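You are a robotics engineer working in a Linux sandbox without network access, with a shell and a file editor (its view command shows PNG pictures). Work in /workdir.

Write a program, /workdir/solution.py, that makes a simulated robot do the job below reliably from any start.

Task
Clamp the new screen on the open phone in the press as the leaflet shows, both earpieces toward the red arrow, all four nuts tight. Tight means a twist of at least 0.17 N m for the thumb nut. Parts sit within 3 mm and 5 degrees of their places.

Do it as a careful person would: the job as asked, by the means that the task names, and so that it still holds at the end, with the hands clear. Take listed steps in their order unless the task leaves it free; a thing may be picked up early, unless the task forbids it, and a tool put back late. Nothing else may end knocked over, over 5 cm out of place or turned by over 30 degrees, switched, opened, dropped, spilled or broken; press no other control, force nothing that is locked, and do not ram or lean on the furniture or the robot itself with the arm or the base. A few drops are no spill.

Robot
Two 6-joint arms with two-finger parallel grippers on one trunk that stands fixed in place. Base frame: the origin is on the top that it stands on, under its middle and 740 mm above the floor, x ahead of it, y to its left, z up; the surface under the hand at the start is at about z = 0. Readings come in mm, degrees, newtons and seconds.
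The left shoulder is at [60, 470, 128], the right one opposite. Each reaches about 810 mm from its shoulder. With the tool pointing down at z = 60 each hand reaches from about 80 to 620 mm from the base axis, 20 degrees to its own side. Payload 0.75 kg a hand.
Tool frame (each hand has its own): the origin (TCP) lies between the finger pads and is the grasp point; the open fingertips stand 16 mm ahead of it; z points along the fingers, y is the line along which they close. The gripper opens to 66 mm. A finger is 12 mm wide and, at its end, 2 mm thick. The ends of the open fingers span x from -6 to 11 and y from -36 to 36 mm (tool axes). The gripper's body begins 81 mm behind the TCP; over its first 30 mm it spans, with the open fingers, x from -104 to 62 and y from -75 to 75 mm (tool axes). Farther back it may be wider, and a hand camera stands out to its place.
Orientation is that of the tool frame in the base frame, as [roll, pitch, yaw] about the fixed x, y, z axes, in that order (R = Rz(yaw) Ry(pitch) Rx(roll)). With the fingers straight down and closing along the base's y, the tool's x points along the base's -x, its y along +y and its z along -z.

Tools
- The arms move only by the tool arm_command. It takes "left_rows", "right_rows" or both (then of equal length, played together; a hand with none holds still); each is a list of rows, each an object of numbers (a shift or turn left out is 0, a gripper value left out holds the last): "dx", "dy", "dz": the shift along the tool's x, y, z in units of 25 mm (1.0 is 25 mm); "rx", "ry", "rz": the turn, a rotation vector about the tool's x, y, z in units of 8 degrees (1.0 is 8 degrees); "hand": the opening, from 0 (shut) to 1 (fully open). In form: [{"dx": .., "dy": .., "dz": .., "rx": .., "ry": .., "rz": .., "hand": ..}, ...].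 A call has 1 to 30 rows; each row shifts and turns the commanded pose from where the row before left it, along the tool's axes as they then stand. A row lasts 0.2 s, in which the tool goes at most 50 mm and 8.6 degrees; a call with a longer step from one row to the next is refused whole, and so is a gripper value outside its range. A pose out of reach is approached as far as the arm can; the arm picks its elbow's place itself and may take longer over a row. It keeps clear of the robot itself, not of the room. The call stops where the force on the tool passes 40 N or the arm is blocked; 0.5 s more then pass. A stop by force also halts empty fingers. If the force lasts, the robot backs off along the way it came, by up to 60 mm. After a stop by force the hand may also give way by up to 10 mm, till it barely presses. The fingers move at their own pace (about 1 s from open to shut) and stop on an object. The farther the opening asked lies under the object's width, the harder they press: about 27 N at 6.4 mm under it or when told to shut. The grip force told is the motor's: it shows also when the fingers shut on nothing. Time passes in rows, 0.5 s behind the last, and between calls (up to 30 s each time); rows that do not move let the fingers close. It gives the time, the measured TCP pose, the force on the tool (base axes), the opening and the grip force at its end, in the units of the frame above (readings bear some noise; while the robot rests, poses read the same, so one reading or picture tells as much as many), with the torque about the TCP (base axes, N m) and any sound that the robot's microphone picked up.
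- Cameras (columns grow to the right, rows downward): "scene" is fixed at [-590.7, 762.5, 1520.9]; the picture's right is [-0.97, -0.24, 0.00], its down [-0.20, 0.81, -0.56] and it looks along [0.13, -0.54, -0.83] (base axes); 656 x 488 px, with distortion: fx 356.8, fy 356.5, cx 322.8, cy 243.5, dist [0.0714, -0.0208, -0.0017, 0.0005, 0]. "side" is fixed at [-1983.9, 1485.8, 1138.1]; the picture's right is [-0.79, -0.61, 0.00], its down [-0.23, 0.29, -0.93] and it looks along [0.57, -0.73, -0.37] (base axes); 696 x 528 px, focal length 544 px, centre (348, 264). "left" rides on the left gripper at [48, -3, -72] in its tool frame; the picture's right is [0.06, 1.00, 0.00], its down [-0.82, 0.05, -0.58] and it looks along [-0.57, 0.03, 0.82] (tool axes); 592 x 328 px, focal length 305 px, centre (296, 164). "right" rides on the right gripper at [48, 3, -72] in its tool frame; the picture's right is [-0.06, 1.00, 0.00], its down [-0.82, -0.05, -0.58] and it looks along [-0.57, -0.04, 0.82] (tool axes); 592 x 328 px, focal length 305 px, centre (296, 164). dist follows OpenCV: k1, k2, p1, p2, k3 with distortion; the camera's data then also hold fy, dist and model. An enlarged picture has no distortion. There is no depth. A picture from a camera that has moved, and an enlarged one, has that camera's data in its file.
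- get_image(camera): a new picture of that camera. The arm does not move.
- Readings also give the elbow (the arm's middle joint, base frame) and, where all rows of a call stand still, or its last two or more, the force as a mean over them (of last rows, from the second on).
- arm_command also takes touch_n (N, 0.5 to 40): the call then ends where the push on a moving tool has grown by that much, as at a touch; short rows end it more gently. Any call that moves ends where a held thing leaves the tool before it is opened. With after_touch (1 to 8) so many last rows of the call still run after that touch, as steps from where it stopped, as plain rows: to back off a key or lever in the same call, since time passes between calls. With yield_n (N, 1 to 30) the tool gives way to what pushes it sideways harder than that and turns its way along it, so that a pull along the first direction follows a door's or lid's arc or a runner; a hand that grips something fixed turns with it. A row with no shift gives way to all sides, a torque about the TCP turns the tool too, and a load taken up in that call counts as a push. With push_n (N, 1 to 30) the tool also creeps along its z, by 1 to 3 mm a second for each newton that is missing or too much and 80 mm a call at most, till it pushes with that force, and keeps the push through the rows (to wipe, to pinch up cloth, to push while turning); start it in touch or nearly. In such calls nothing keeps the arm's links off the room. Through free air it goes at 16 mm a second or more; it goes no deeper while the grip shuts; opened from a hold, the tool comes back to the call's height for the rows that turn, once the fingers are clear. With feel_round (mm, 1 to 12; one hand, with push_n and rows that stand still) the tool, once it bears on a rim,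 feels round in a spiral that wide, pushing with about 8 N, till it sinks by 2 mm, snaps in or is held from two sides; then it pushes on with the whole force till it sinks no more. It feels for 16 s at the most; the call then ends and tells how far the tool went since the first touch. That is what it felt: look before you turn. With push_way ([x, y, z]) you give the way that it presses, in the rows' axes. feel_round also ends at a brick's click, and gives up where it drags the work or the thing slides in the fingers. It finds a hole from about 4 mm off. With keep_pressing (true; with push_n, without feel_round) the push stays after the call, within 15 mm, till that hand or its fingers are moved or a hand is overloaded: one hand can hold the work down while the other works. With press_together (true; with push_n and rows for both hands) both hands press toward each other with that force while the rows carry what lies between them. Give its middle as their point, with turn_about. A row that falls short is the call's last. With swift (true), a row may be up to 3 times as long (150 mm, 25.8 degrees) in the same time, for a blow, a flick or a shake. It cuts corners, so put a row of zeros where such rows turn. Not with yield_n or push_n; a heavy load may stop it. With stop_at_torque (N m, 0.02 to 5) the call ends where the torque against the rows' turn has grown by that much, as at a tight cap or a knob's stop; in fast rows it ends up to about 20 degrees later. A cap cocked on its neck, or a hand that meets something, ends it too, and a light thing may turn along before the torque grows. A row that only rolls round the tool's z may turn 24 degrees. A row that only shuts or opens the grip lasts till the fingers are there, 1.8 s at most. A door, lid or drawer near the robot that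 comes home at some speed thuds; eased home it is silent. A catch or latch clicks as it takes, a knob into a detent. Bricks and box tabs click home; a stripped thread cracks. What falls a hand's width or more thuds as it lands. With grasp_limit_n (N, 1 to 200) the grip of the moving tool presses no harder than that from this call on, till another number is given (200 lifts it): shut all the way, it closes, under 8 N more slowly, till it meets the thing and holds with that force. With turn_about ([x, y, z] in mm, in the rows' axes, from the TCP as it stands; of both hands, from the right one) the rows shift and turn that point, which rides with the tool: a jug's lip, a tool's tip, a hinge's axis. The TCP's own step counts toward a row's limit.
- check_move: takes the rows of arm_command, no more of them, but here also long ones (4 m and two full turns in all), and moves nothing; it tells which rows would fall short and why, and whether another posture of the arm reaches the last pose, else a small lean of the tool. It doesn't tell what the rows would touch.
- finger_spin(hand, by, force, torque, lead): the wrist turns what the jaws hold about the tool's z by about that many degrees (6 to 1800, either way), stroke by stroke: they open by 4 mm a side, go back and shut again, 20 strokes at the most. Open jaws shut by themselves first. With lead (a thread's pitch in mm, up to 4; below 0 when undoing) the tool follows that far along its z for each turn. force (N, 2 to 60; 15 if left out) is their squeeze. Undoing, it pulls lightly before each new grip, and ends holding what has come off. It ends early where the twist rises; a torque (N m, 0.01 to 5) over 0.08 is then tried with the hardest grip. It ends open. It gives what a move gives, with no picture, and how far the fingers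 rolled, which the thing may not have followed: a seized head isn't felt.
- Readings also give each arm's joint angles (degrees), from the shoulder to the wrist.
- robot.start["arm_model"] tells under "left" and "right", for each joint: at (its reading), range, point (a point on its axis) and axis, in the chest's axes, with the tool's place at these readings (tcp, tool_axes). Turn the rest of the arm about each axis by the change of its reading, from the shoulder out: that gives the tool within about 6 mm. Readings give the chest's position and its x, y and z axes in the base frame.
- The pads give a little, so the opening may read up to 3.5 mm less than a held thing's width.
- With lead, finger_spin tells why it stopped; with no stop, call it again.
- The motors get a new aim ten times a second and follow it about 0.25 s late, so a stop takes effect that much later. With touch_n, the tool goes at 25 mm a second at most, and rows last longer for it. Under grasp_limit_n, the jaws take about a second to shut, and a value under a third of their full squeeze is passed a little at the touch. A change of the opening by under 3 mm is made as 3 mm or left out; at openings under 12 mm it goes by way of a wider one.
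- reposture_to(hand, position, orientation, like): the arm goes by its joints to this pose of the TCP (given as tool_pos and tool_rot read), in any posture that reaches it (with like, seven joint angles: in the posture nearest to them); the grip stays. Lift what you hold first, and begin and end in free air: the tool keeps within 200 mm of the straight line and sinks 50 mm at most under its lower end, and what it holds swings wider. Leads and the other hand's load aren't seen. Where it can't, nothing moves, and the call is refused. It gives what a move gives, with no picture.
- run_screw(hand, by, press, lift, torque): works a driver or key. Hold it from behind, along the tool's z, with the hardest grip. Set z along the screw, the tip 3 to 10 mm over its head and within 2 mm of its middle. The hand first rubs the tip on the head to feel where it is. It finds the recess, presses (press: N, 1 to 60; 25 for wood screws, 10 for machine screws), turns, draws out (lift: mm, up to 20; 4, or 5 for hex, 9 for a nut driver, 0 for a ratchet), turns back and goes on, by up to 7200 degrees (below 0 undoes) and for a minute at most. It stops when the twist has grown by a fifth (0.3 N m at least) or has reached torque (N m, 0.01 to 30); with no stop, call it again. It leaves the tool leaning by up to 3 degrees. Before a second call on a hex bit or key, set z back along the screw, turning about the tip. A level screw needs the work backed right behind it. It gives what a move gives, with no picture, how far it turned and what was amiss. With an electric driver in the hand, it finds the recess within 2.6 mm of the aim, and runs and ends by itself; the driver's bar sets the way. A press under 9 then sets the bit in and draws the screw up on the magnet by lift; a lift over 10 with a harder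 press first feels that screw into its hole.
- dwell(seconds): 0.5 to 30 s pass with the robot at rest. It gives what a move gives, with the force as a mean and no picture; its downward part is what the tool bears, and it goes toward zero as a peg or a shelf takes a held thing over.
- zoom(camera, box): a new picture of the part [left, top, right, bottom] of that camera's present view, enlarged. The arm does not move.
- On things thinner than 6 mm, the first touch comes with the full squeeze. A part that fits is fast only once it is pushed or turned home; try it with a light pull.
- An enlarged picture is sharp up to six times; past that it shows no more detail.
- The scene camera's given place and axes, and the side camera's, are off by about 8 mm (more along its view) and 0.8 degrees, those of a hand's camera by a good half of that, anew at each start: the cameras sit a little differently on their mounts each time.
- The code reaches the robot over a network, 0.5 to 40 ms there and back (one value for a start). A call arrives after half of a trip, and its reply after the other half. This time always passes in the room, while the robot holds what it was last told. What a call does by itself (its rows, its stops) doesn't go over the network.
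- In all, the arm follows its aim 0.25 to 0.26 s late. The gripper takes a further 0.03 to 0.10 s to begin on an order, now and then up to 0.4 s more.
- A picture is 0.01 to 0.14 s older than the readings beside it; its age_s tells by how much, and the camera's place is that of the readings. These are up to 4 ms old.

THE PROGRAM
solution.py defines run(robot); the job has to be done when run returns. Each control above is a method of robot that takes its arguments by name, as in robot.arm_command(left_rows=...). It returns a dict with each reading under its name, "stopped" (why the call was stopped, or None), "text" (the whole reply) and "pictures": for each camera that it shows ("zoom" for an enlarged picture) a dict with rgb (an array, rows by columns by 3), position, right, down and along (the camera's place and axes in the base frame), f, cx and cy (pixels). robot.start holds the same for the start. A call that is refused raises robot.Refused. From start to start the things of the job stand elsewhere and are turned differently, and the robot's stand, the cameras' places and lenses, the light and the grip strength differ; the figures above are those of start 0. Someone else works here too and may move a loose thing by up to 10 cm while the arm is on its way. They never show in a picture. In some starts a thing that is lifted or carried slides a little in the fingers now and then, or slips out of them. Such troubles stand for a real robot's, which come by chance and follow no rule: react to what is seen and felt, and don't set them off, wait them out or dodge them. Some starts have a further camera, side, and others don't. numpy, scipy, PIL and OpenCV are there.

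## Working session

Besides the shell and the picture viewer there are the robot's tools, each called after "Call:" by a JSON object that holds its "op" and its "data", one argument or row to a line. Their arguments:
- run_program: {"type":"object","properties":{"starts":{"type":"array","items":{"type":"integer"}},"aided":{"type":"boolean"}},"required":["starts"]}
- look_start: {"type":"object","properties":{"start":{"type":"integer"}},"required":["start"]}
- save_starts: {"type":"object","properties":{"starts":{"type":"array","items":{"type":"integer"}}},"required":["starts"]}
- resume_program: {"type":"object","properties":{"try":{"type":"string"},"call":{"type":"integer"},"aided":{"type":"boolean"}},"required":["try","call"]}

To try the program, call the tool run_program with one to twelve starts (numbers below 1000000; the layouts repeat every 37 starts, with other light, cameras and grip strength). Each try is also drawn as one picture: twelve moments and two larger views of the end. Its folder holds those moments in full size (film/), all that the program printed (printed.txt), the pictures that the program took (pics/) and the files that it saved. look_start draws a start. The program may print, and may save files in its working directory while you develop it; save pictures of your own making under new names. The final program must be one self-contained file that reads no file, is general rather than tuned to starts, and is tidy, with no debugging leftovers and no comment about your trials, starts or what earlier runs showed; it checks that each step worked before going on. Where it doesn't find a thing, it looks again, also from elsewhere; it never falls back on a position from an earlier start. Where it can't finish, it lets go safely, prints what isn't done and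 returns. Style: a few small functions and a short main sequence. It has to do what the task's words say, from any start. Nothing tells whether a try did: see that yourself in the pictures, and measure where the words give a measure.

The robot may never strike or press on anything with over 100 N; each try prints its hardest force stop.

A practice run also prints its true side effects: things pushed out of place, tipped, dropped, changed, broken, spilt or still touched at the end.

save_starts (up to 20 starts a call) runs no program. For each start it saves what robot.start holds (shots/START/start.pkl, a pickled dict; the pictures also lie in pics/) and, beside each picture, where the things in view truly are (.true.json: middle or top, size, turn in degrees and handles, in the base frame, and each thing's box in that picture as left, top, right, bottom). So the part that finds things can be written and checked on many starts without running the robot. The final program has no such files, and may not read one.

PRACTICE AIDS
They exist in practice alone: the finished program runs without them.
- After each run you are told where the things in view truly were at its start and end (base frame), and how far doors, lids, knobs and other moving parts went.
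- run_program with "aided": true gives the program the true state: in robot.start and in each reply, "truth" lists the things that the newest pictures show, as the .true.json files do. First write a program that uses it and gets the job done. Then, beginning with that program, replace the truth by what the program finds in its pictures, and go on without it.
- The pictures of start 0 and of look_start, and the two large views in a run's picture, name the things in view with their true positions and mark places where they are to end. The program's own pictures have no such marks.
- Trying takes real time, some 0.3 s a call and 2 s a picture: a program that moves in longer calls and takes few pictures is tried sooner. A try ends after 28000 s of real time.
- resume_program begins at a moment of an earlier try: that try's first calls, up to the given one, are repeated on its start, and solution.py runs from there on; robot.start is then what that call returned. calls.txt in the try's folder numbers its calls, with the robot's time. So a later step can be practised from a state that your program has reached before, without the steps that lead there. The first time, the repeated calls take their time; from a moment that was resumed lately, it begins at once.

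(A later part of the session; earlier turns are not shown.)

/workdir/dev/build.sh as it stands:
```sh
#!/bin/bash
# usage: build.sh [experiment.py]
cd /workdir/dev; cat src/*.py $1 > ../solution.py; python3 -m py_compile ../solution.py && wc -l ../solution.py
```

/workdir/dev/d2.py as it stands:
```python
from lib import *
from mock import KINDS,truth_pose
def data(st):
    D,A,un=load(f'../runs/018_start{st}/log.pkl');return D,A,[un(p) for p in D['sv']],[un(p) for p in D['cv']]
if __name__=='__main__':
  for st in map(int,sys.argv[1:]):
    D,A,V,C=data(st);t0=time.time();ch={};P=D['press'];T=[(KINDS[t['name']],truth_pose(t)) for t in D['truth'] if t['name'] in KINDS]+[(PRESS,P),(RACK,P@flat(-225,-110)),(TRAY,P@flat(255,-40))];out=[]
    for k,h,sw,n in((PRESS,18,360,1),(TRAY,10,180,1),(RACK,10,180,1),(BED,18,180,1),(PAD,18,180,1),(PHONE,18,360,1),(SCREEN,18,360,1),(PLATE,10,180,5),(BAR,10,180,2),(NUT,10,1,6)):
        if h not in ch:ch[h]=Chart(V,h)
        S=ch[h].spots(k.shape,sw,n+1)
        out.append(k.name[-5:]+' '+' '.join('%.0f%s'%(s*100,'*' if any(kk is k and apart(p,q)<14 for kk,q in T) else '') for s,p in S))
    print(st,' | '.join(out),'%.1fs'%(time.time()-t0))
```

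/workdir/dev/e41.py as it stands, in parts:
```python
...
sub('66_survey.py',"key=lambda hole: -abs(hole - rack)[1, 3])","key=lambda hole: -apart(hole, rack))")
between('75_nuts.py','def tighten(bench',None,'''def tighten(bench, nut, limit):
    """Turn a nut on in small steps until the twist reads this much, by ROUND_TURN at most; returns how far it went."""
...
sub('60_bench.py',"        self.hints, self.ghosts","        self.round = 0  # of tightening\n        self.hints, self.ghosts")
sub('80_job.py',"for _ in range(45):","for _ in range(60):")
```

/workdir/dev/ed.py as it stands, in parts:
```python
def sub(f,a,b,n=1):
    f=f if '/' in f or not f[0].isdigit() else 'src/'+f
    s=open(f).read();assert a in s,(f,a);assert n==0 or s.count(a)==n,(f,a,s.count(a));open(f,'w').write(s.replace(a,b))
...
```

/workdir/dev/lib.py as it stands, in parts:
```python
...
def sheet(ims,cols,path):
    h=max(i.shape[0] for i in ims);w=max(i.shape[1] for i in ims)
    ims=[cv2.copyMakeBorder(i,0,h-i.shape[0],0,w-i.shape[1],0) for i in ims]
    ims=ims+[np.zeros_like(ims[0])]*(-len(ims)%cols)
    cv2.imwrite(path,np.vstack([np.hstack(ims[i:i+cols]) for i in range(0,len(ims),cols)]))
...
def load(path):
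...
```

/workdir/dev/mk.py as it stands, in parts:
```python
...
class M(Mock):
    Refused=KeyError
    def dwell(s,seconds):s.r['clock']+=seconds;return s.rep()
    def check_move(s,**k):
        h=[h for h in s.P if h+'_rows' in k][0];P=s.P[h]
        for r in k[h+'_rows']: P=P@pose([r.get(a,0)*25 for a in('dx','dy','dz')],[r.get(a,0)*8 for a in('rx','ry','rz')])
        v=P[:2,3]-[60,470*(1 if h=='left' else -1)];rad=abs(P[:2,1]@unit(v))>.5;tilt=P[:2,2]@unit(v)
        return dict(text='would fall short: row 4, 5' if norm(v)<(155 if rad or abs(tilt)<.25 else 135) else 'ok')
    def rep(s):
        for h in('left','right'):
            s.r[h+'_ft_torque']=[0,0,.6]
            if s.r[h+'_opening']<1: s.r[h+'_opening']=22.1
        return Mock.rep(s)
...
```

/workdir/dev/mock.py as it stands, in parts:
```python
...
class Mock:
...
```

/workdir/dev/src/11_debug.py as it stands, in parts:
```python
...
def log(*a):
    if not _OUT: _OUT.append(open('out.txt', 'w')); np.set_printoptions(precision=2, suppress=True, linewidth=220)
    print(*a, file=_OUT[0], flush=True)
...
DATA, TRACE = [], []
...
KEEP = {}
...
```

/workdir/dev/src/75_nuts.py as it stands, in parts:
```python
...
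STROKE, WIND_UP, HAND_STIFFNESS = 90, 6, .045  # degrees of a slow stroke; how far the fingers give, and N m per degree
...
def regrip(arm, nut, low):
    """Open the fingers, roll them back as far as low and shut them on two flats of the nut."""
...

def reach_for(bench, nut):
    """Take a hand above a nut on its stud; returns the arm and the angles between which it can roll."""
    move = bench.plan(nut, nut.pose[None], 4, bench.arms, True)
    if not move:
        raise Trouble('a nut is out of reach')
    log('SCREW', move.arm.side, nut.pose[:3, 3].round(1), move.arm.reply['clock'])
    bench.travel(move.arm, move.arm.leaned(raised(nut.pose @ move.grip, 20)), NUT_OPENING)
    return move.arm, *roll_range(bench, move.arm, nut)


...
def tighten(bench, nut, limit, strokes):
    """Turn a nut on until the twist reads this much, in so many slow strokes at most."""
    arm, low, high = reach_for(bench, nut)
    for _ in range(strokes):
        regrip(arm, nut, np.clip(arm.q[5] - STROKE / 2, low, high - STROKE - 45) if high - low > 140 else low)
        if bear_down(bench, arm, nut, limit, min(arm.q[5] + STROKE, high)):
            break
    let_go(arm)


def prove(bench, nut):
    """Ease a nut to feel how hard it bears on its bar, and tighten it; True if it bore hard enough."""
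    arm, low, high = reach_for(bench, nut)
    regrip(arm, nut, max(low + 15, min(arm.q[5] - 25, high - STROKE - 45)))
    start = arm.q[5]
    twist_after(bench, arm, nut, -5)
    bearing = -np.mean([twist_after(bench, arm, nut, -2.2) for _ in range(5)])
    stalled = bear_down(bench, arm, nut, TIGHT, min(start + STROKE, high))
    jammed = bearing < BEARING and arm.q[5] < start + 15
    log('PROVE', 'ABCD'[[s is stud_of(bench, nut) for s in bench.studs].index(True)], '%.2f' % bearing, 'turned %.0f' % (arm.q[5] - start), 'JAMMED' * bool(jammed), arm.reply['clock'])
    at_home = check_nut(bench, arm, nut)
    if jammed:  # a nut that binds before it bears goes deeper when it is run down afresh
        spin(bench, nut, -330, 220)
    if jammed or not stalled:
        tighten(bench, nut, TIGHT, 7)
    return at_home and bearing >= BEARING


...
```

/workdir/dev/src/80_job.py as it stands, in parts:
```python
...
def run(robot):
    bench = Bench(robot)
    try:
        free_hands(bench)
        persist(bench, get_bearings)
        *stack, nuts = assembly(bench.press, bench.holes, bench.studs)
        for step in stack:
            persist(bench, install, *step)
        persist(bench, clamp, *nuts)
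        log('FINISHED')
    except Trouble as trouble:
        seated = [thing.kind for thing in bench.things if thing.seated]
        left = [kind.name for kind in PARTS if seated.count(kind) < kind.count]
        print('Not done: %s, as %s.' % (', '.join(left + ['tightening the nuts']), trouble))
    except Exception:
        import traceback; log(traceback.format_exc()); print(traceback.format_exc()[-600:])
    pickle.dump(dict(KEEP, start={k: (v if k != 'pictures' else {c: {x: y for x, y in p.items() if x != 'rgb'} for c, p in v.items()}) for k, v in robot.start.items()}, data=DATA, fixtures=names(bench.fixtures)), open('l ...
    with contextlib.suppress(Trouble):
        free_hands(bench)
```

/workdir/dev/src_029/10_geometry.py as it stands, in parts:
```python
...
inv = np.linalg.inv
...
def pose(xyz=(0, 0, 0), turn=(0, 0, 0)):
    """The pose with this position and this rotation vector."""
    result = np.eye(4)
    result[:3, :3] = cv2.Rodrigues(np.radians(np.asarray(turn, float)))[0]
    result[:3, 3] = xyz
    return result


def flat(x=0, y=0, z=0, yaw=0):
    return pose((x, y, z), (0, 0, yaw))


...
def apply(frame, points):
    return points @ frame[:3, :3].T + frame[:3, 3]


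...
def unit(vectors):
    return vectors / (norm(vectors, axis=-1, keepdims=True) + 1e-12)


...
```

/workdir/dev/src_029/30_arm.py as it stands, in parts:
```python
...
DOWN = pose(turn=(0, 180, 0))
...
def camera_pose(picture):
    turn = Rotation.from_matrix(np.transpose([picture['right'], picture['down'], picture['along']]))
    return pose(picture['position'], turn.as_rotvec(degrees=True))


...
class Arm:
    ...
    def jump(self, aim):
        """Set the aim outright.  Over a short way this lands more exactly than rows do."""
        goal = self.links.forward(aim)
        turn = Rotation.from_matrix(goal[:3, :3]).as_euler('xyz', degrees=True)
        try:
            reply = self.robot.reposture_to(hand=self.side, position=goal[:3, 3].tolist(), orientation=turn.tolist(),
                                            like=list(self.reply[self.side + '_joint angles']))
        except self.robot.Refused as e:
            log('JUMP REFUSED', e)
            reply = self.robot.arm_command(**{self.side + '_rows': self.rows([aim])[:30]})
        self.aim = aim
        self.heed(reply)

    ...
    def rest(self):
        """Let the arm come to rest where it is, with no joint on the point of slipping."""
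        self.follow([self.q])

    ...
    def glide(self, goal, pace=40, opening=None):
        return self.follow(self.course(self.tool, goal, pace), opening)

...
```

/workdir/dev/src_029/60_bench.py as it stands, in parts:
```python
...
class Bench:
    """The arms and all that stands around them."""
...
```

```bash
cd /workdir; python3 - <<'E'
import re,glob,numpy as np
for f in sorted(glob.glob('runs/02[789]_start*/out.txt')):
    z=[(float(m[3]),float(m[4])) for m in (re.match(r'  nut \[\s*([-\d.]+)\s+([-\d.]+)\s+([-\d.]+)\s*\] reckoned ([\d.]+)',l) for l in open(f)) if m]
    if z: print(f[5:-8],'set',[a for a,b in z if b>8],'down',[a for a,b in z if 5.5<b<=8],'home',[a for a,b in z if b<=5.5])
E
```

```text
027_start0 set [0.17, 0.3, 0.22, -0.15] down [-0.09, 0.18, 0.14, 0.14] home [-0.11, 0.1, 0.59, 0.02, -0.15, -0.0, -0.07, -0.13, -0.13, -0.0, 0.03, -0.39]
027_start1 set [0.21, 0.11, 0.05, 0.31] down [0.35, 0.15, 0.22, 0.04] home [-0.41, 0.19, 0.07, 0.02, 0.6, -0.22, -0.3, 0.0, 0.29, -0.08, 0.24, 0.2, -0.12]
027_start11 set [0.87, 0.45, 0.13, 0.61] down [0.4, 0.4, 0.42, 0.21] home [-0.17, -0.17, 0.19, -0.08]
027_start13 set [0.34, 0.44, 0.21, 0.38] down [0.24, 0.37, -0.65, 0.2] home [-0.18, -0.33, -0.35, -0.48]
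027_start14 set [0.37, 0.05, -0.02, 0.27] down [0.3, -0.14, 0.44, 0.37] home [0.34, 0.3, 0.35, -0.25, 0.27, -0.4]
027_start15 set [0.51, 0.18, 1.38, 0.59] down [0.58, 0.05, 0.52, 0.37] home [0.06, 0.59, -0.02, -0.54, 0.16]
027_start16 set [0.32, 0.31, 0.38, 0.39] down [0.19, 0.24, 0.27, -0.26] home [-0.09, -0.01, 0.14, -0.27, -0.08, 0.23, -0.5]
027_start19 set [0.66, 0.17, 1.02, 0.84] down [0.27, 0.35, 0.45, 0.47] home [0.18, -0.05, 0.01, -0.19]
027_start2 set [0.27, -0.14, 0.38, 0.45] down [0.18, 0.37, 0.49, 0.16] home [-0.34, -0.05, 0.11, -0.22]
027_start5 set [-0.28, 0.06, 0.24, 0.49] down [0.2, -0.16, -0.0, -0.09] home [0.13, -0.08, -0.15, -0.03, -0.07, 0.39, -0.31]
027_start7 set [0.27, -0.04, 1.44, 0.72] down [0.27, 0.39, 0.18, 0.37] home [0.15, 0.08, 0.23, 0.45, -0.05, -0.15, 0.26, 0.21, -0.15, 0.26, 0.5, -0.02]
027_start9 set [0.33, 0.41, 0.43, 0.82] down [0.21, 0.15, 0.31, -0.03] home [-0.08, 0.23, 0.12, -0.01]
028_start20 set [0.22, 0.08, 0.28, 0.36] down [0.24, 0.23, 0.1, -0.11] home [0.55, -0.14, -0.3, -0.17, -0.09, -0.02]
028_start21 set [0.7, 1.08, 0.3, 0.43] down [0.36, 0.13, 0.23, 0.43] home [-0.19, -0.07, -0.01, 0.07, 0.14, -0.13, 0.2]
028_start23 set [0.71, 0.8, 0.26, 0.03] down [0.28, -0.04, 0.35, 0.22] home [-0.32, 0.04, -0.12, -0.02, 0.18, 0.24]
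028_start24 set [0.37, 0.24, -0.0, 0.08] down [0.22, 0.11, -0.14, 0.23, -0.1, 0.43, -1.47, 0.06, -1.71] home [-0.33, 0.03, -0.07, -0.35, 0.42, 1.78, -0.58, -0.06, 0.07, -0.48, -0.69, -0.4, -0.49, -0.0, -0.2, -0.3, 0.01, -0.53, -0.08, 1.35, -0.77, -0.21, -0.27, 0.99, -0.53, -0.06]
028_start25 set [0.27, 0.12, 0.32, 0.36] down [0.42, 0.5, 0.43, 0.18] home [0.08, -0.17, -0.12, -0.03, -0.2, -0.2]
028_start26 set [0.48, 0.17, 0.46, 1.37] down [0.22, 0.27, 0.03, 0.36] home [-0.76, -0.2, -0.27, -0.04]
028_start27 set [0.49, 0.36, 0.15, 0.15] down [0.34, 0.51, 0.37, 0.42] home [0.03, 0.16, 0.21, -0.13, 0.12, 0.33, 0.47]
028_start28 set [0.0, 0.11, 0.18, 0.26] down [0.03, 0.11, 0.18, 0.19] home [-0.12, 0.07, -0.23, -0.1, 0.02, 0.47]
028_start29 set [0.82, -0.03, 0.83, 0.38] down [0.19, 0.19, 0.29, -0.31] home [-0.26, 0.08, -0.04, 0.0]
028_start30 set [0.11, -0.05, 0.44, 0.49] down [0.49, 0.17, 0.18, 0.12] home [-0.65, -0.27, 0.02, 0.26, -0.2, -0.28, 0.19, -0.33, -0.14, 0.48, -0.2, -0.01]
028_start31 set [0.33, 0.63, 0.37, 0.69] down [0.37, 0.35, 0.46, 0.48] home [-0.19, 0.58, 0.3, -0.31, 0.1, 0.66, 0.22]
029_start10 set [0.41, 0.18, 0.25, 1.1] down [0.08, 0.41, 0.12, 0.3] home [0.1, 0.05, -0.46, -0.14]
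029_start12 set [0.05, 0.06, 0.86, 0.72] down [0.18, 0.41, 0.18, 0.33] home [0.06, 0.05]
029_start22 set [0.72, 0.28, 0.42, 0.25] down [0.17, 0.41, 0.23, 0.4] home [0.01, 0.5]
029_start3 set [0.16, 0.41, 0.17, 0.58] down [-0.15, 0.38, 0.19, 0.53] home [-0.19, -0.16, 0.11, -0.05, -0.18, -0.29]
029_start32 set [0.39, -0.05, 0.15, -0.09] down [0.31, 0.34, 0.44, 0.36] home [-0.18, -0.01, -0.38, 0.04, 0.23]
029_start33 set [0.56, 0.18, 0.34, 0.03] down [0.14, 0.61, 0.45, 0.01] home [0.03, -0.11, -0.25, 0.25]
029_start34 set [0.13, 0.24, -0.51, 0.66] down [0.17, 0.45, 0.1, 0.08] home [0.26, -0.67, 0.15, 0.27]
029_start4 set [0.35, 0.38, 0.77, 0.41] down [0.58, 0.03, 0.31, 0.47] home [-0.24, -0.25, 0.03, 0.09, -0.36, -0.14]
029_start6 set [-0.11, 0.46, 0.59, 0.26] down [0.4, 0.28, 0.28, 0.05] home [-0.08, 0.31]
029_start8 set [0.5, 0.25, 0.84, 0.35] down [0.56, 0.46, 0.08, 0.74] home [0.14, 0.1, -0.03, -0.06, 0.25, 0.32, 0.17]
```

```bash
cd /workdir/dev; export OMP_NUM_THREADS=1; python3 - <<'E'
from ed import *
sub('75_nuts.py',"        regrip(arm, nut, np.clip(arm.q[5] - STROKE / 2, low, high - STROKE - 45) if high - low > 140 else low)\n","        take_hold(arm, nut, low, high)\n")
sub('75_nuts.py',"    regrip(arm, nut, max(low + 15, min(arm.q[5] - 25, high - STROKE - 45)))\n","    take_hold(arm, nut, low, high)\n")
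sub('75_nuts.py',"def reach_for(bench, nut):",'''def take_hold(arm, nut, low, high):
    """Grip a nut with room for a slow stroke, rolling no farther than that needs."""
    regrip(arm, nut, max(low + 15, min(arm.q[5] - 25, high - STROKE - 45)))


def reach_for(bench, nut):''')
# debugging lines, marked so that they can be stripped
sub('30_arm.py',"""        except self.robot.Refused as e:
            log('JUMP REFUSED', e)""","""        except self.robot.Refused:
            log('JUMP REFUSED')""")
sub('80_job.py',"""    except Exception:
        import traceback; log(traceback.format_exc()); print(traceback.format_exc()[-600:])
""","""    except Exception:  #D
        import traceback; log(traceback.format_exc()); print(traceback.format_exc()[-600:])  #D
""")
sub('80_job.py',"open('log.pkl', 'wb'))","open('log.pkl', 'wb'))  #D")
sub('mk.py',"s.r[h+'_ft_torque']=[0,0,.6]","q6=s.r[h+'_joint angles'][-1] if 0 else 0;s.r[h+'_ft_torque']=[0,0,s.tq]")
sub('mk.py',"    Refused=KeyError\n","""    Refused=KeyError;tq=.6
    def arm_command(s,**k):
        r=(k.get('left_rows') or k.get('right_rows'))[0];s.tq=(-.3 if np.random.rand()<.9 else .5) if r.get('rz',0)<0 else .6
        return Mock.arm_command(s,**k)
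""")
E
cat > strip.py <<'E'
import re,glob
out=[]
for f in sorted(glob.glob('/workdir/dev/src/*.py')):
    if 'debug' in f: continue
    for l in open(f):
        s=l.strip()
        if s.endswith('#D') or re.match(r"(if [^:]*: )?(log\(|DATA\.|KEEP\.|odd\()",s): continue
        out.append(l)
open('/workdir/dev/final.py','w').write(''.join(out))
E
python3 strip.py; python3 -m py_compile final.py; wc final.py; grep -n -E "log\(|DATA|KEEP|TRACE|pickle|traceback|#D" final.py; python3 -m pyflakes final.py 2>&1 | head; awk 'length>120' final.py | wc -l;  awk 'length>125' final.py | wc -l; python3 d6.py 2 3 4 5 6 7 > /tmp/d6a.txt & python3 mk.py 35 36; wait; cat /tmp/d6a.txt
```

```text
 1716 10795 83488 final.py
python3.13: No module named pyflakes
37
20
== 35 [] 16s ASIDE  pin:r  pin:l ASIDE  pin:r  pin:l  pin:r  pin:r bed:l hone:l reen:l pad:l ASIDE  nut:r late:r  bar:r(p8) room6 ASIDE  bar:r  bar:r(p13)  nut:r  nut:r  nut:r ASIDE  nut:r  nut:l
push clamp bar [237.  34.   4.] [233. -65.  21.   0.  -0.  80.] [ 2. 55.  0.]
push clamp bar [ 420. -389.    5.] [ 437. -333.   21.   14.   12.  -99.] [-22. -50.   0.]
Not done: each nut was tightened, but they do not all stay tight.
== 36 [] 98s  pin:r  pin:r  pin:r  pin:r ASIDE bed:l(p16) 8s bed:l hone:l ASIDE late:l 12s reen:l pad:l late:l 48s  bar:l room7 12s  bar:r  nut:r  nut:r  nut:r ASIDE  nut:r(p25)  nut:r
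== 2 9s [0.76, 0.63, 0.89] missing [] [('reen', 5), ('pad', 5), (' nut', 5), (' nut', 6)]
== 3 9s [0.72, 0.68, 0.85] missing [] []
== 4 10s [0.63, 0.65, 0.86] missing [] [('bed', 11), ('hone', 11), ('reen', 11), ('pad', 11), (' bar', 9), (' bar', 10), ('late', 11), (' nut', 10), (' nut', 9), (' nut', 11), (' nut', 11)]
== 5 9s [0.64, 0.59, 0.88] missing [] []
== 6 9s [0.66, 0.61, 0.89] missing [] [('bed', 5), ('hone', 5), ('reen', 5), (' bar', 6), (' bar', 5), ('late', 5), (' nut', 5)]
== 7 11s [0.77, 0.7, 0.88] missing [] [('bed', 5), ('hone', 5), ('reen', 5), ('pad', 7), (' bar', 6), (' bar', 9), (' nut', 6), (' nut', 5), (' nut', 5), (' nut', 7)]
```

```bash
cd /workdir/dev; export OMP_NUM_THREADS=1; (python3 d6.py 8 9 10 11 12 13 14 15 16 17 18 > /tmp/d6a.txt; python3 mk.py 0 1 2 3 4 5 6 7 8 9 10 11 12 13 14 15 16 > /tmp/mka.txt ) 2>&1 & (python3 d6.py 19 20 23 24 25 28 29 30 31 > /tmp/d6b.txt; python3 mk.py 19 20 21 22 23 24 25 26 27 28 29 30 31 32 33 34 17 18 > /tmp/mkb.txt) 2>&1 ; wait; cat /tmp/mka.txt /tmp/mkb.txt | grep -v "Not done" | cut -c1-250
```

```text
== 0 [] 10s  pin:r  pin:r  pin:r  pin:r bed:l hone:l reen:l pad:l late:r  bar:r  bar:r  nut:r  nut:r  nut:r ASIDE  nut:r(p9)  nut:r
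== 1 [2] 19s ASIDE  pin:r(p8)  pin:l(p10) ASIDE  pin:r  pin:l(p8)  pin:r  pin:r bed:l hone:l reen:l pad:l late:r(p16)  bar:r ASIDE  nut:r ASIDE  bar:r  bar:l  nut:l  nut:r ASIDE  nut:l(p8)  nut:l ASIDE  nut:r  nut:l
== 2 [1] 18s  pin:r(p8)  pin:r(p8)  pin:r  pin:r bed:l(p16) hone:l(p25) reen:l(p25) pad:l(p25) ASIDE  nut:r late:r  bar:r  bar:r  nut:r  nut:r  nut:r  nut:r
== 3 [3] 19s ASIDE  pin:r(p8)  pin:l(p13) ASIDE  pin:r  pin:l(p13)  pin:r  pin:r bed:l hone:l reen:l pad:l ASIDE  nut:l late:l  bar:r(p8) ASIDE  bar:r  bar:l  nut:l  nut:r ASIDE  nut:r  nut:l ASIDE  nut:r  nut:l
== 4 [] 16s ASIDE  pin:r  pin:l ASIDE  pin:r  pin:l  pin:r  pin:r bed:l hone:l reen:l pad:l late:r  bar:r ASIDE  bar:r  bar:l  nut:l  nut:r ASIDE  nut:r  nut:l ASIDE  nut:r  nut:l
== 5 [] 33s  pin:r  pin:r  pin:r  pin:r bed:l hone:l reen:l pad:l late:r  bar:r  bar:r  nut:r  nut:r  nut:r ASIDE  nut:l(p34) 19s  nut:r
== 6 [] 13s  pin:r  pin:r  pin:r  pin:r bed:l hone:l reen:l pad:l late:r  bar:r(p8)  bar:r(p8)  nut:r  nut:r  nut:r  nut:r
== 7 [4] 24s ASIDE  pin:r  pin:l(p8) ASIDE  pin:r  pin:l(p8)  pin:r  pin:r bed:l hone:l reen:l pad:l late:l  bar:r ASIDE  bar:r  bar:l  nut:r ASIDE  nut:l(p12)  nut:l ASIDE  nut:r  nut:l ASIDE  nut:r  nut:l
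== 8 [2] 21s  pin:r(p8)  pin:r(p8)  pin:r  pin:r bed:l(p16) hone:l(p25) reen:l(p25) pad:l(p25) late:r  bar:r  bar:r  nut:r  nut:r  nut:r ASIDE  nut:r(p16)  nut:r
== 9 [] 12s  pin:r  pin:r  pin:r  pin:r bed:l hone:l reen:l pad:l late:r(p8)  bar:r(p13) ASIDE  nut:r  bar:r  nut:r  nut:r  nut:r  nut:r
== 10 [] 11s  pin:r  pin:r  pin:r  pin:r bed:l hone:l(p13) reen:l pad:l(p13) ASIDE  nut:r late:r  bar:r  bar:r  nut:r  nut:r  nut:r  nut:r
push clamp bar [ 223. -425.    5.] [ 163. -382.   18.  -17.   29.   58.] [55. -0.  0.]
== 11 [] 65s  pin:r  pin:r  pin:r  pin:r bed:l hone:l reen:l pad:l late:r  bar:r ASIDE  nut:r 23s 27s  bar:r  nut:r  nut:r  nut:r ASIDE  nut:r(p12)  nut:r
push clamp bar [ 458. -317.    6.] [ 519. -299.   23.    0.   -0.  180.] [-53. -15.  -0.]
== 12 [] 35s  pin:r  pin:r  pin:r  pin:r bed:l hone:l reen:l pad:l late:r  bar:r room2 21s  bar:r  nut:r  nut:r  nut:r ASIDE  nut:r(p8)  nut:l
== 13 [] 20s  pin:r(p8)  pin:r(p8)  pin:r  pin:r bed:l(p24) hone:l(p25) reen:l(p25) pad:l(p25) ASIDE  nut:r late:r  bar:r  bar:r  nut:r  nut:r  nut:r  nut:r
== 14 [] 16s  pin:r  pin:r  pin:r  pin:r bed:l hone:l reen:l pad:l ASIDE  nut:r late:r  bar:l ASIDE  nut:r(p16)  bar:r  nut:r  nut:r  nut:l  nut:r
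== 15 [] 14s  pin:r  pin:r  pin:r  pin:r bed:l hone:l reen:l pad:l late:r  bar:r  bar:r  nut:l  nut:r  nut:r ASIDE  nut:r(p16) ASIDE  nut:r(p16)  nut:r
== 16 [] 22s  pin:r  pin:r  pin:r  pin:r bed:l hone:l reen:l pad:l late:r  bar:l  bar:r  nut:r  nut:r  nut:r ASIDE  nut:r(p8)  nut:l
== 19 [] 18s  pin:r(p8)  pin:r(p8)  pin:r  pin:r bed:l(p16) hone:l(p25) reen:l(p25) pad:l(p25) late:r  bar:r  bar:r  nut:r  nut:r  nut:r ASIDE  nut:r(p9)  nut:r
== 20 [] 10s  pin:r  pin:r  pin:r  pin:r bed:l hone:l reen:l pad:l late:r  bar:r  bar:r  nut:r  nut:r  nut:r ASIDE  nut:r(p16)  nut:l
== 21 [] 11s  pin:r  pin:r  pin:r  pin:r bed:l hone:l reen:l pad:l ASIDE  nut:r(p8) late:r  bar:r(p8)  bar:r  nut:r  nut:l  nut:r  nut:r
== 22 [] 11s ASIDE  pin:r  pin:l ASIDE  pin:r  pin:l  pin:r  pin:r bed:l hone:l reen:l pad:l ASIDE  nut:r late:r  bar:r ASIDE  bar:r  bar:r  nut:l  nut:r  nut:r ASIDE  nut:r  nut:l
== 23 [] 24s  pin:r(p8)  pin:r(p8)  pin:r  pin:r bed:l(p25) hone:l(p25) reen:l(p25) pad:l(p25) late:r  bar:r  bar:r  nut:r  nut:r  nut:r ASIDE  nut:l(p32)  nut:r
== 24 [] 16s ASIDE  pin:r  pin:l ASIDE  pin:r  pin:l  pin:r  pin:r bed:l hone:l reen:l pad:l ASIDE  nut:r late:r  bar:r ASIDE  bar:r  bar:l  nut:r  nut:r ASIDE  nut:r  nut:l ASIDE  nut:r(p9)  nut:l
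== 25 [] 13s  pin:r  pin:r  pin:r  pin:r bed:l hone:l reen:l pad:l late:r  bar:r  bar:r  nut:l  nut:r  nut:r  nut:r
== 26 [] 17s  pin:r(p8)  pin:r(p8)  pin:r  pin:r bed:l(p24) hone:l(p25) reen:l(p25) pad:l(p25) late:r  bar:r  bar:r room0  nut:r  nut:r  nut:r  nut:r
== 27 [] 10s  pin:r(p8)  pin:r(p8)  pin:r  pin:r bed:l hone:l reen:l pad:l late:r  bar:r  bar:r  nut:r  nut:l  nut:l  nut:r
== 28 [] 8s  pin:r  pin:r  pin:r  pin:r bed:l hone:l reen:l pad:l late:r  bar:r  bar:r  nut:r  nut:l  nut:r  nut:r
== 29 [3] 10s ASIDE  pin:r(p8)  pin:l(p13) ASIDE  pin:r  pin:l(p13)  pin:r  pin:r bed:l hone:l reen:l pad:l late:r(p16)  bar:l  bar:r  nut:r ASIDE  nut:r  nut:l ASIDE  nut:r  nut:l ASIDE  nut:r  nut:l
== 30 [] 8s  pin:r  pin:r  pin:r  pin:r bed:l hone:l reen:l pad:l late:r  bar:r  bar:r  nut:r  nut:r  nut:r  nut:r
== 31 [] 20s  pin:r(p8)  pin:r(p8)  pin:r  pin:r bed:l(p16) hone:l(p25) reen:l(p25) pad:l(p25) late:r  bar:r  bar:r  nut:r  nut:r  nut:r ASIDE  nut:r(p8)  nut:r
== 32 [] 22s  pin:r(p8)  pin:r(p8)  pin:r  pin:r bed:l(p37) hone:l(p25) reen:l(p25) pad:l(p25) late:r  bar:r  bar:r  nut:l  nut:r  nut:r  nut:r
== 33 [] 13s  pin:r(p8) ASIDE  pin:r  pin:r(p8)  pin:r  pin:r bed:l hone:l reen:l pad:l late:r  bar:r(p32) ASIDE  bar:r  bar:l  nut:r  nut:r  nut:r ASIDE  nut:r  nut:l
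== 34 [] 12s  pin:r  pin:r  pin:r  pin:r bed:l hone:l reen:l pad:l late:r  bar:r(p37)  bar:r  nut:l  nut:r  nut:r  nut:r
== 17 [] 7s ASIDE  pin:r  pin:l ASIDE  pin:r  pin:l  pin:r  pin:r bed:l hone:l reen:l pad:l late:r  bar:l  bar:r  nut:r  nut:r  nut:r ASIDE  nut:r  nut:l
== 18 [] 17s ASIDE  pin:r  pin:l ASIDE  pin:r  pin:l  pin:r  pin:r bed:l hone:l reen:l pad:l late:r  bar:r ASIDE  bar:r  bar:r(p8)  nut:r  nut:r  nut:r ASIDE  nut:r  nut:l
```

```bash
cd /workdir/dev; grep -v -E "FORCE|TEXT" ../runs/029_start12/out.txt | grep -A12 -E "^(PICK|ASIDE|PUSH) clamp" | cut -c1-170 | grep -v -E "hover|sink"; grep -l "^PUSH" ../runs/*/out.txt; grep -h -A14 "^PUSH" ../runs/02[789]*/out.txt | grep -v -E "FORCE|TEXT|candidate" | cut -c1-200 | head -60
```

```text
PICK clamp bar right 629.1
  refit clamp bar [ 0.1 -0.7 -0.1 -0.7 -1.  -0. ] z 9.5 lean 1 0.95 0.95 126
  sits clamp bar [ 87.9 -24.8 -53.1   0.3  -1.3  89.9]
  grip [ 1.  0.  9.  0. -0.  0.] 29.6 [ 64.  44.  63.  -5.  73. -26.] [71. 24. 86. -4. 70. 70.]
  refit clamp bar [ 0.   0.   0.1 -0.1 -0.1  0. ] z 9.6 lean 1 0.89 0.87 216
  shut 16.9 [ 0.22 -0.05 -1.42] 26.0
  hold [ 0.4 -0.2 -1.1 -0.1  1.   0.1] 0.94 64 opening 16.9
--
PICK clamp bar right 672.2
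   rooms [18.9] 1
  refit clamp bar [-0.2  0.  -0.2 -1.5  0.6 -0.3] z 10.3 lean 2 0.96 0.96 127
  sits clamp bar [-280.3  340.6  -52.3   -1.     1.5  -74.6]
  grip [ -1.   0.   8.   0.  -0. 180.] 29.6 [22. 30. 88. -5. 61. 96.] [74. 39. 61. -4. 80. 73.]
   rooms [8.83] 4
  refit clamp bar [-0.1  0.   0.5  0.3 -0.3 -0.1] z 10.8 lean 1 0.87 0.78 211
  shut 16.9 [ 0.26  0.53 -0.21] 26.2
   rooms [15.07] 1
  hold [-0.4 -0.1 -0.2  0.1 -0.3  0.1] 0.86 57 opening 16.9
../runs/027_start11/out.txt
../runs/027_start13/out.txt
../runs/027_start16/out.txt
../runs/028_start20/out.txt
../runs/029_start22/out.txt
PUSH clamp bar [ 179. -425.    5.] [ 163. -395.   22.   -6.   15.   40.] [55. -0. -0.] 807.2
   hover [-0.13 -0.06  0.25] lag [-0.07 -0.19  0.06  0.06  0.01  0.08] bias [-0.01 -0.02 -0.11 -0.07  0.08 -0.2 ]
   sink 7.9 [ 0.19 -0.07  0.35] [0.7, 1.3, 8.6]
   sink 0.0 [0.1  0.02 0.27] [0.3, -0.3, 8.3]
--
PUSH thumb nut [ 391. -204.   11.] [ 414. -197.   21.    0.   -0.  100.] [-51. -16.   0.] 1355.5
   hover [-0.46 -0.32 -0.8 ] lag [ 0.09  0.09  0.02 -0.21  0.09  0.27] bias [ 0.04 -0.11 -0.22 -0.05  0.16  0.03]
   sink 8.4 [-0.07 -0.31  0.02] [2.4, 1.5, 5.5]
   sink 0.0 [-0.56  0.92  0.73] [4.0, 2.4, 4.8]
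--
PUSH thumb nut [ 339. -217.   12.] [ 362. -214.   22.    0.   -0.  100.] [-52.  -8.   0.] 1511.8
   hover [-0.26 -0.32 -0.48] lag [-0.02  0.11 -0.07  0.03  0.19 -0.17] bias [ 0.04 -0.12 -0.26 -0.05  0.23  0.03]
   sink 8.2 [ 0.04 -0.21 -0.53] [2.3, 1.3, 6.0]
   sink 0.0 [-0.27 -0.39 -0.65] [1.4, 1.6, 5.7]
--
PUSH thumb nut [ 288. -225.   13.] [ 311. -222.   22.    0.   -0.  100.] [-52.  -8.   0.] 1722.6
   hover [-0.2  -0.73 -0.29] lag [-0.09  0.08 -0.05  0.07  0.25 -0.27] bias [ 0.04 -0.11 -0.19 -0.05  0.15  0.03]
   sink 8.1 [-0.2  -0.31 -0.12] [0.1, 3.2, 6.5]
   sink 0.0 [-0.    0.4  -0.34] [1.2, 1.7, 6.7]
--
PUSH clamp bar [304. 122.   5.] [ 360.  121.   22.   -0.   -0. -100.] [-55.  -0.  -0.] 681.1
   hover [ 0.25 -0.18  0.03] lag [-0.03  0.02 -0.04  0.09 -0.03  0.1 ] bias [-0.02 -0.04 -0.21 -0.17  0.16 -0.25]
   sink 8.0 [ 0.07 -0.05  0.25] [1.5, -2.8, 6.1]
   sink 0.0 [-0.01 -0.14  0.39] [2.0, -3.2, 6.0]
--
PUSH clamp bar [253. 125.   4.] [198. 125.  20.  -0.  -0. -20.] [55. -1.  0.] 783.9
   hover [-0.19 -0.07  0.46] lag [-0.04 -0.09  0.04  0.03 -0.02  0.1 ] bias [-0.02 -0.04 -0.25 -0.17  0.22 -0.25]
   sink 7.8 [-0.16 -0.05 -0.24] [1.3, -2.0, 7.2]
   sink 0.0 [ 0.07 -0.24  0.13] [1.0, -2.8, 6.7]
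--
PUSH clamp bar [305. 122.   4.] [250. 125.  20.  -0.  -0. -20.] [55. -3.  0.] 885.0
   hover [0.04 0.74 0.35] lag [-0.1  -0.12  0.11  0.37  0.03 -0.12] bias [-0.02 -0.05 -0.23 -0.17  0.16 -0.25]
   sink 7.8 [0.26 0.76 0.01] [1.9, -1.6, 6.3]
   sink 0.0 [ 0.59  0.47 -0.39] [1.3, -4.0, 6.0]
--
PUSH pressure plate [ 452. -189.   11.] [ 379. -186.   32.    0.   -0.  100.] [55.  2. -0.] 669.4
   hover [-0.32  0.44  0.9 ] lag [ 0.07 -0.14  0.03  0.01 -0.01  0.15] bias [0. 0. 0. 0. 0. 0.]
   sink 7.6 [ 0.26 -0.42 -0.37] [2.3, 1.9, 7.1]
   sink 0.0 [-0.36 -1.08 -1.73] [0.5, 2.2, 10.0]
STOP stopped in row 11 (right hand): the force on the tool passed its limit at 40 N (the readin [ 408.37 -174.59   50.05] [ 40.  25.  90.  -0.  64. -56.] 682.8
--
PUSH pressure plate [175. -27.  19.] [223.  14.  39.  25.  -0. 178.] [ -0. -55.   0.] 829.7
   hover [0.04 0.79 2.3 ] lag [-0.06  0.07 -0.53  0.23  0.51 -0.13] bias [0. 0. 0. 0. 0. 0.]
   hover [ 0.02 -0.2  -0.11] lag [ 0.01 -0.05  0.09 -0.06 -0.07 -0.15] bias [-0.05  0.06 -0.48  0.21  0.46 -0.12]
   sink 8.1 [-1.05  0.36 -0.43] [2.0, 4.3, 5.6]
   sink 0.0 [ 0.87 -0.3   0.8 ] [-0.1, 1.9, 4.9]
```

```bash
cd /workdir/dev; cat > x10.py <<'E'
def run(robot):
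    b=Bench(robot);arm=b.arms[1];s=robot.start['pictures']['scene'];cam=camera_pose(s)
    out=[]
    look=unit(np.array([330,330,330.])-cam[:3,3])
    tools=[flat(300,400,200,yaw)@DOWN for yaw in (0,-90,90,-160)]+[flat(420,440,380)@pose(turn=(0,110,0))@flat(yaw=y) for y in (0,90)]
    for t in tools:
        arm.glide(t);arm.rest()
        p=apply(inv(cam),apply(arm.tool,np.array([0,0,-90.])));u=p[:2]/p[2]*s['f']+[s['cx'],s['cy']]
        box=[int(u[0]-56),int(u[1]-42),int(u[0]+56),int(u[1]+42)]
        z=robot.zoom(camera='scene',box=box)['pictures']['zoom'];out.append((arm.tool,z))
    pickle.dump(out,open('hand.pkl','wb'))
E
./build.sh x10.py
```

```text
1786 ../solution.py
```

Call:
{"op": "run_program", "data": {
  "starts": [8],
  "aided": true
}}

```text
start 8: the program crashed; ended at 27 s after 16 calls; force stops 0; side effects: none; picture: runs/030_start8/film.png
truly, at the start (base frame, mm): press bed middle [405.0, 273.0, 18.0], turned 1.0 degrees; open phone middle [330.0, 164.0, 18.0], turned -90.0 degrees; new screen middle [408.0, 164.0, 15.0], turned -90.0 degrees; press pad middle [486.0, 164.0, 18.0], turned -90.0 degrees; pressure plate middle [366.0, -257.0, 4.0], turned -108.0 degrees; guide pin middle [498.0, -224.0, 26.0], turned 90.0 degrees; guide pin middle [498.0, -262.0, 26.0], turned 90.0 degrees; clamp bar middle [177.0, -176.0, 5.0], turned 119.0 degrees; clamp bar middle [301.0, -504.0, 5.0], turned -48.0 degrees; thumb nut middle [496.0, -35.0, 7.0], turned -104.0 degrees; thumb nut middle [291.0, -4.0, 7.0], turned 51.0 degrees; leaflet middle [637.0, -56.0, 133.0], turned -90.0 degrees
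truly, at the end (base frame, mm): press bed middle [405.0, 273.0, 18.0], turned 1.0 degrees; open phone middle [330.0, 164.0, 18.0], turned -90.0 degrees; new screen middle [408.0, 164.0, 15.0], turned -90.0 degrees; press pad middle [486.0, 164.0, 18.0], turned -90.0 degrees; pressure plate middle [366.0, -257.0, 4.0], turned -108.0 degrees; guide pin middle [498.0, -224.0, 26.0], turned 90.0 degrees; guide pin middle [498.0, -262.0, 26.0], turned 90.0 degrees; clamp bar middle [177.0, -176.0, 5.0], turned 119.0 degrees; clamp bar middle [301.0, -504.0, 5.0], turned -48.0 degrees; thumb nut middle [496.0, -35.0, 7.0], turned -104.0 degrees; thumb nut middle [291.0, -4.0, 7.0], turned 51.0 degrees; leaflet middle [637.0, -56.0, 133.0], turned -90.0 degrees
Traceback (most recent call last):
  File "solution.py", line 1785, in run
    z=robot.zoom(camera='scene',box=box)['pictures']['zoom'];out.append((arm.tool,z))
      ~~~~~~~~~~^^^^^^^^^^^^^^^^^^^^^^^^
Refused: -14 is not a number from 0 to 656
```

```bash
cd /workdir/dev; cat > x10.py <<'E'
def run(robot):
    b=Bench(robot);arm=b.arms[1];s=robot.start['pictures']['scene'];cam=camera_pose(s)
    out=[]
    tools=[flat(280,400,200,yaw)@DOWN for yaw in (0,-90,90,-160)]+[pose((200,150,330))@flat(yaw=-60)@pose(turn=(0,115,0))@flat(yaw=y) for y in (0,90)]
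    for t in tools:
        arm.glide(t);arm.rest()
        p=apply(inv(cam),apply(arm.tool,np.array([0,0,-90.])));u=np.clip(p[:2]/p[2]*s['f']+[s['cx'],s['cy']],[56,42],[590,440])
        box=[int(u[0]-56),int(u[1]-42),int(u[0]+56),int(u[1]+42)]
        z=robot.zoom(camera='scene',box=box)['pictures']['zoom'];out.append((arm.tool,z))
        pickle.dump(out,open('hand.pkl','wb'))
E
./build.sh x10.py
```

```text
1785 ../solution.py
```

Call:
{"op": "run_program", "data": {
  "starts": [8],
  "aided": true
}}

```text
start 8: the program ran to its end; ended at 31 s after 19 calls; force stops 0; side effects: none; picture: runs/031_start8/film.png
truly, at the start (base frame, mm): press bed middle [405.0, 273.0, 18.0], turned 1.0 degrees; open phone middle [330.0, 164.0, 18.0], turned -90.0 degrees; new screen middle [408.0, 164.0, 15.0], turned -90.0 degrees; press pad middle [486.0, 164.0, 18.0], turned -90.0 degrees; pressure plate middle [366.0, -257.0, 4.0], turned -108.0 degrees; guide pin middle [498.0, -224.0, 26.0], turned 90.0 degrees; guide pin middle [498.0, -262.0, 26.0], turned 90.0 degrees; clamp bar middle [177.0, -176.0, 5.0], turned 119.0 degrees; clamp bar middle [301.0, -504.0, 5.0], turned -48.0 degrees; thumb nut middle [496.0, -35.0, 7.0], turned -104.0 degrees; thumb nut middle [291.0, -4.0, 7.0], turned 51.0 degrees; leaflet middle [637.0, -56.0, 133.0], turned -90.0 degrees
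truly, at the end (base frame, mm): press bed middle [405.0, 273.0, 18.0], turned 1.0 degrees; open phone middle [330.0, 164.0, 18.0], turned -90.0 degrees; new screen middle [408.0, 164.0, 15.0], turned -90.0 degrees; press pad middle [486.0, 164.0, 18.0], turned -90.0 degrees; pressure plate middle [366.0, -257.0, 4.0], turned -108.0 degrees; guide pin middle [498.0, -224.0, 26.0], turned 90.0 degrees; guide pin middle [498.0, -262.0, 26.0], turned 90.0 degrees; guide pin middle [498.0, -300.0, 26.0], turned 90.0 degrees; guide pin middle [498.0, -338.0, 26.0], turned 90.0 degrees; clamp bar middle [177.0, -176.0, 5.0], turned 119.0 degrees; clamp bar middle [301.0, -504.0, 5.0], turned -48.0 degrees; thumb nut middle [496.0, -35.0, 7.0], turned -104.0 degrees; thumb nut middle [291.0, -4.0, 7.0], turned 51.0 degrees; thumb nut middle [543.0, -381.0, 7.0], turned -49.0 degrees; leaflet middle [637.0, -56.0, 133.0], turned -90.0 degrees
```

```bash
cd /workdir/dev; cat > q4.py <<'E'
from lib import *
out=pickle.load(open('../runs/031_start8/hand.pkl','rb'));ims=[]
for t,z in out:
    im=((np.asarray(z['rgb'])[...,::-1]/255)**.5*255).astype(np.uint8).copy();cam=camera_pose(z)
    def pr(P):
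        p=apply(inv(cam)@t,np.array(P,float));return (p[:,:2]/p[:,2:]*z['f']+[z['cx'],z['cy']]).round().astype(np.int32)
    for zz,c in((-81,(0,255,0)),(-111,(0,255,255))): cv2.polylines(im,[pr([[-104,-75,zz],[62,-75,zz],[62,75,zz],[-104,75,zz]])],True,c,1)
    cv2.circle(im,tuple(pr([[0,0,0]])[0].tolist()),3,(0,0,255),-1);cv2.circle(im,tuple(pr([[48,0,-72]])[0].tolist()),3,(255,0,0),-1)
    ims.append(im)
sheet(ims,3,'/tmp/a.png')
E
python3 q4.py
```

```text
(no output)
```

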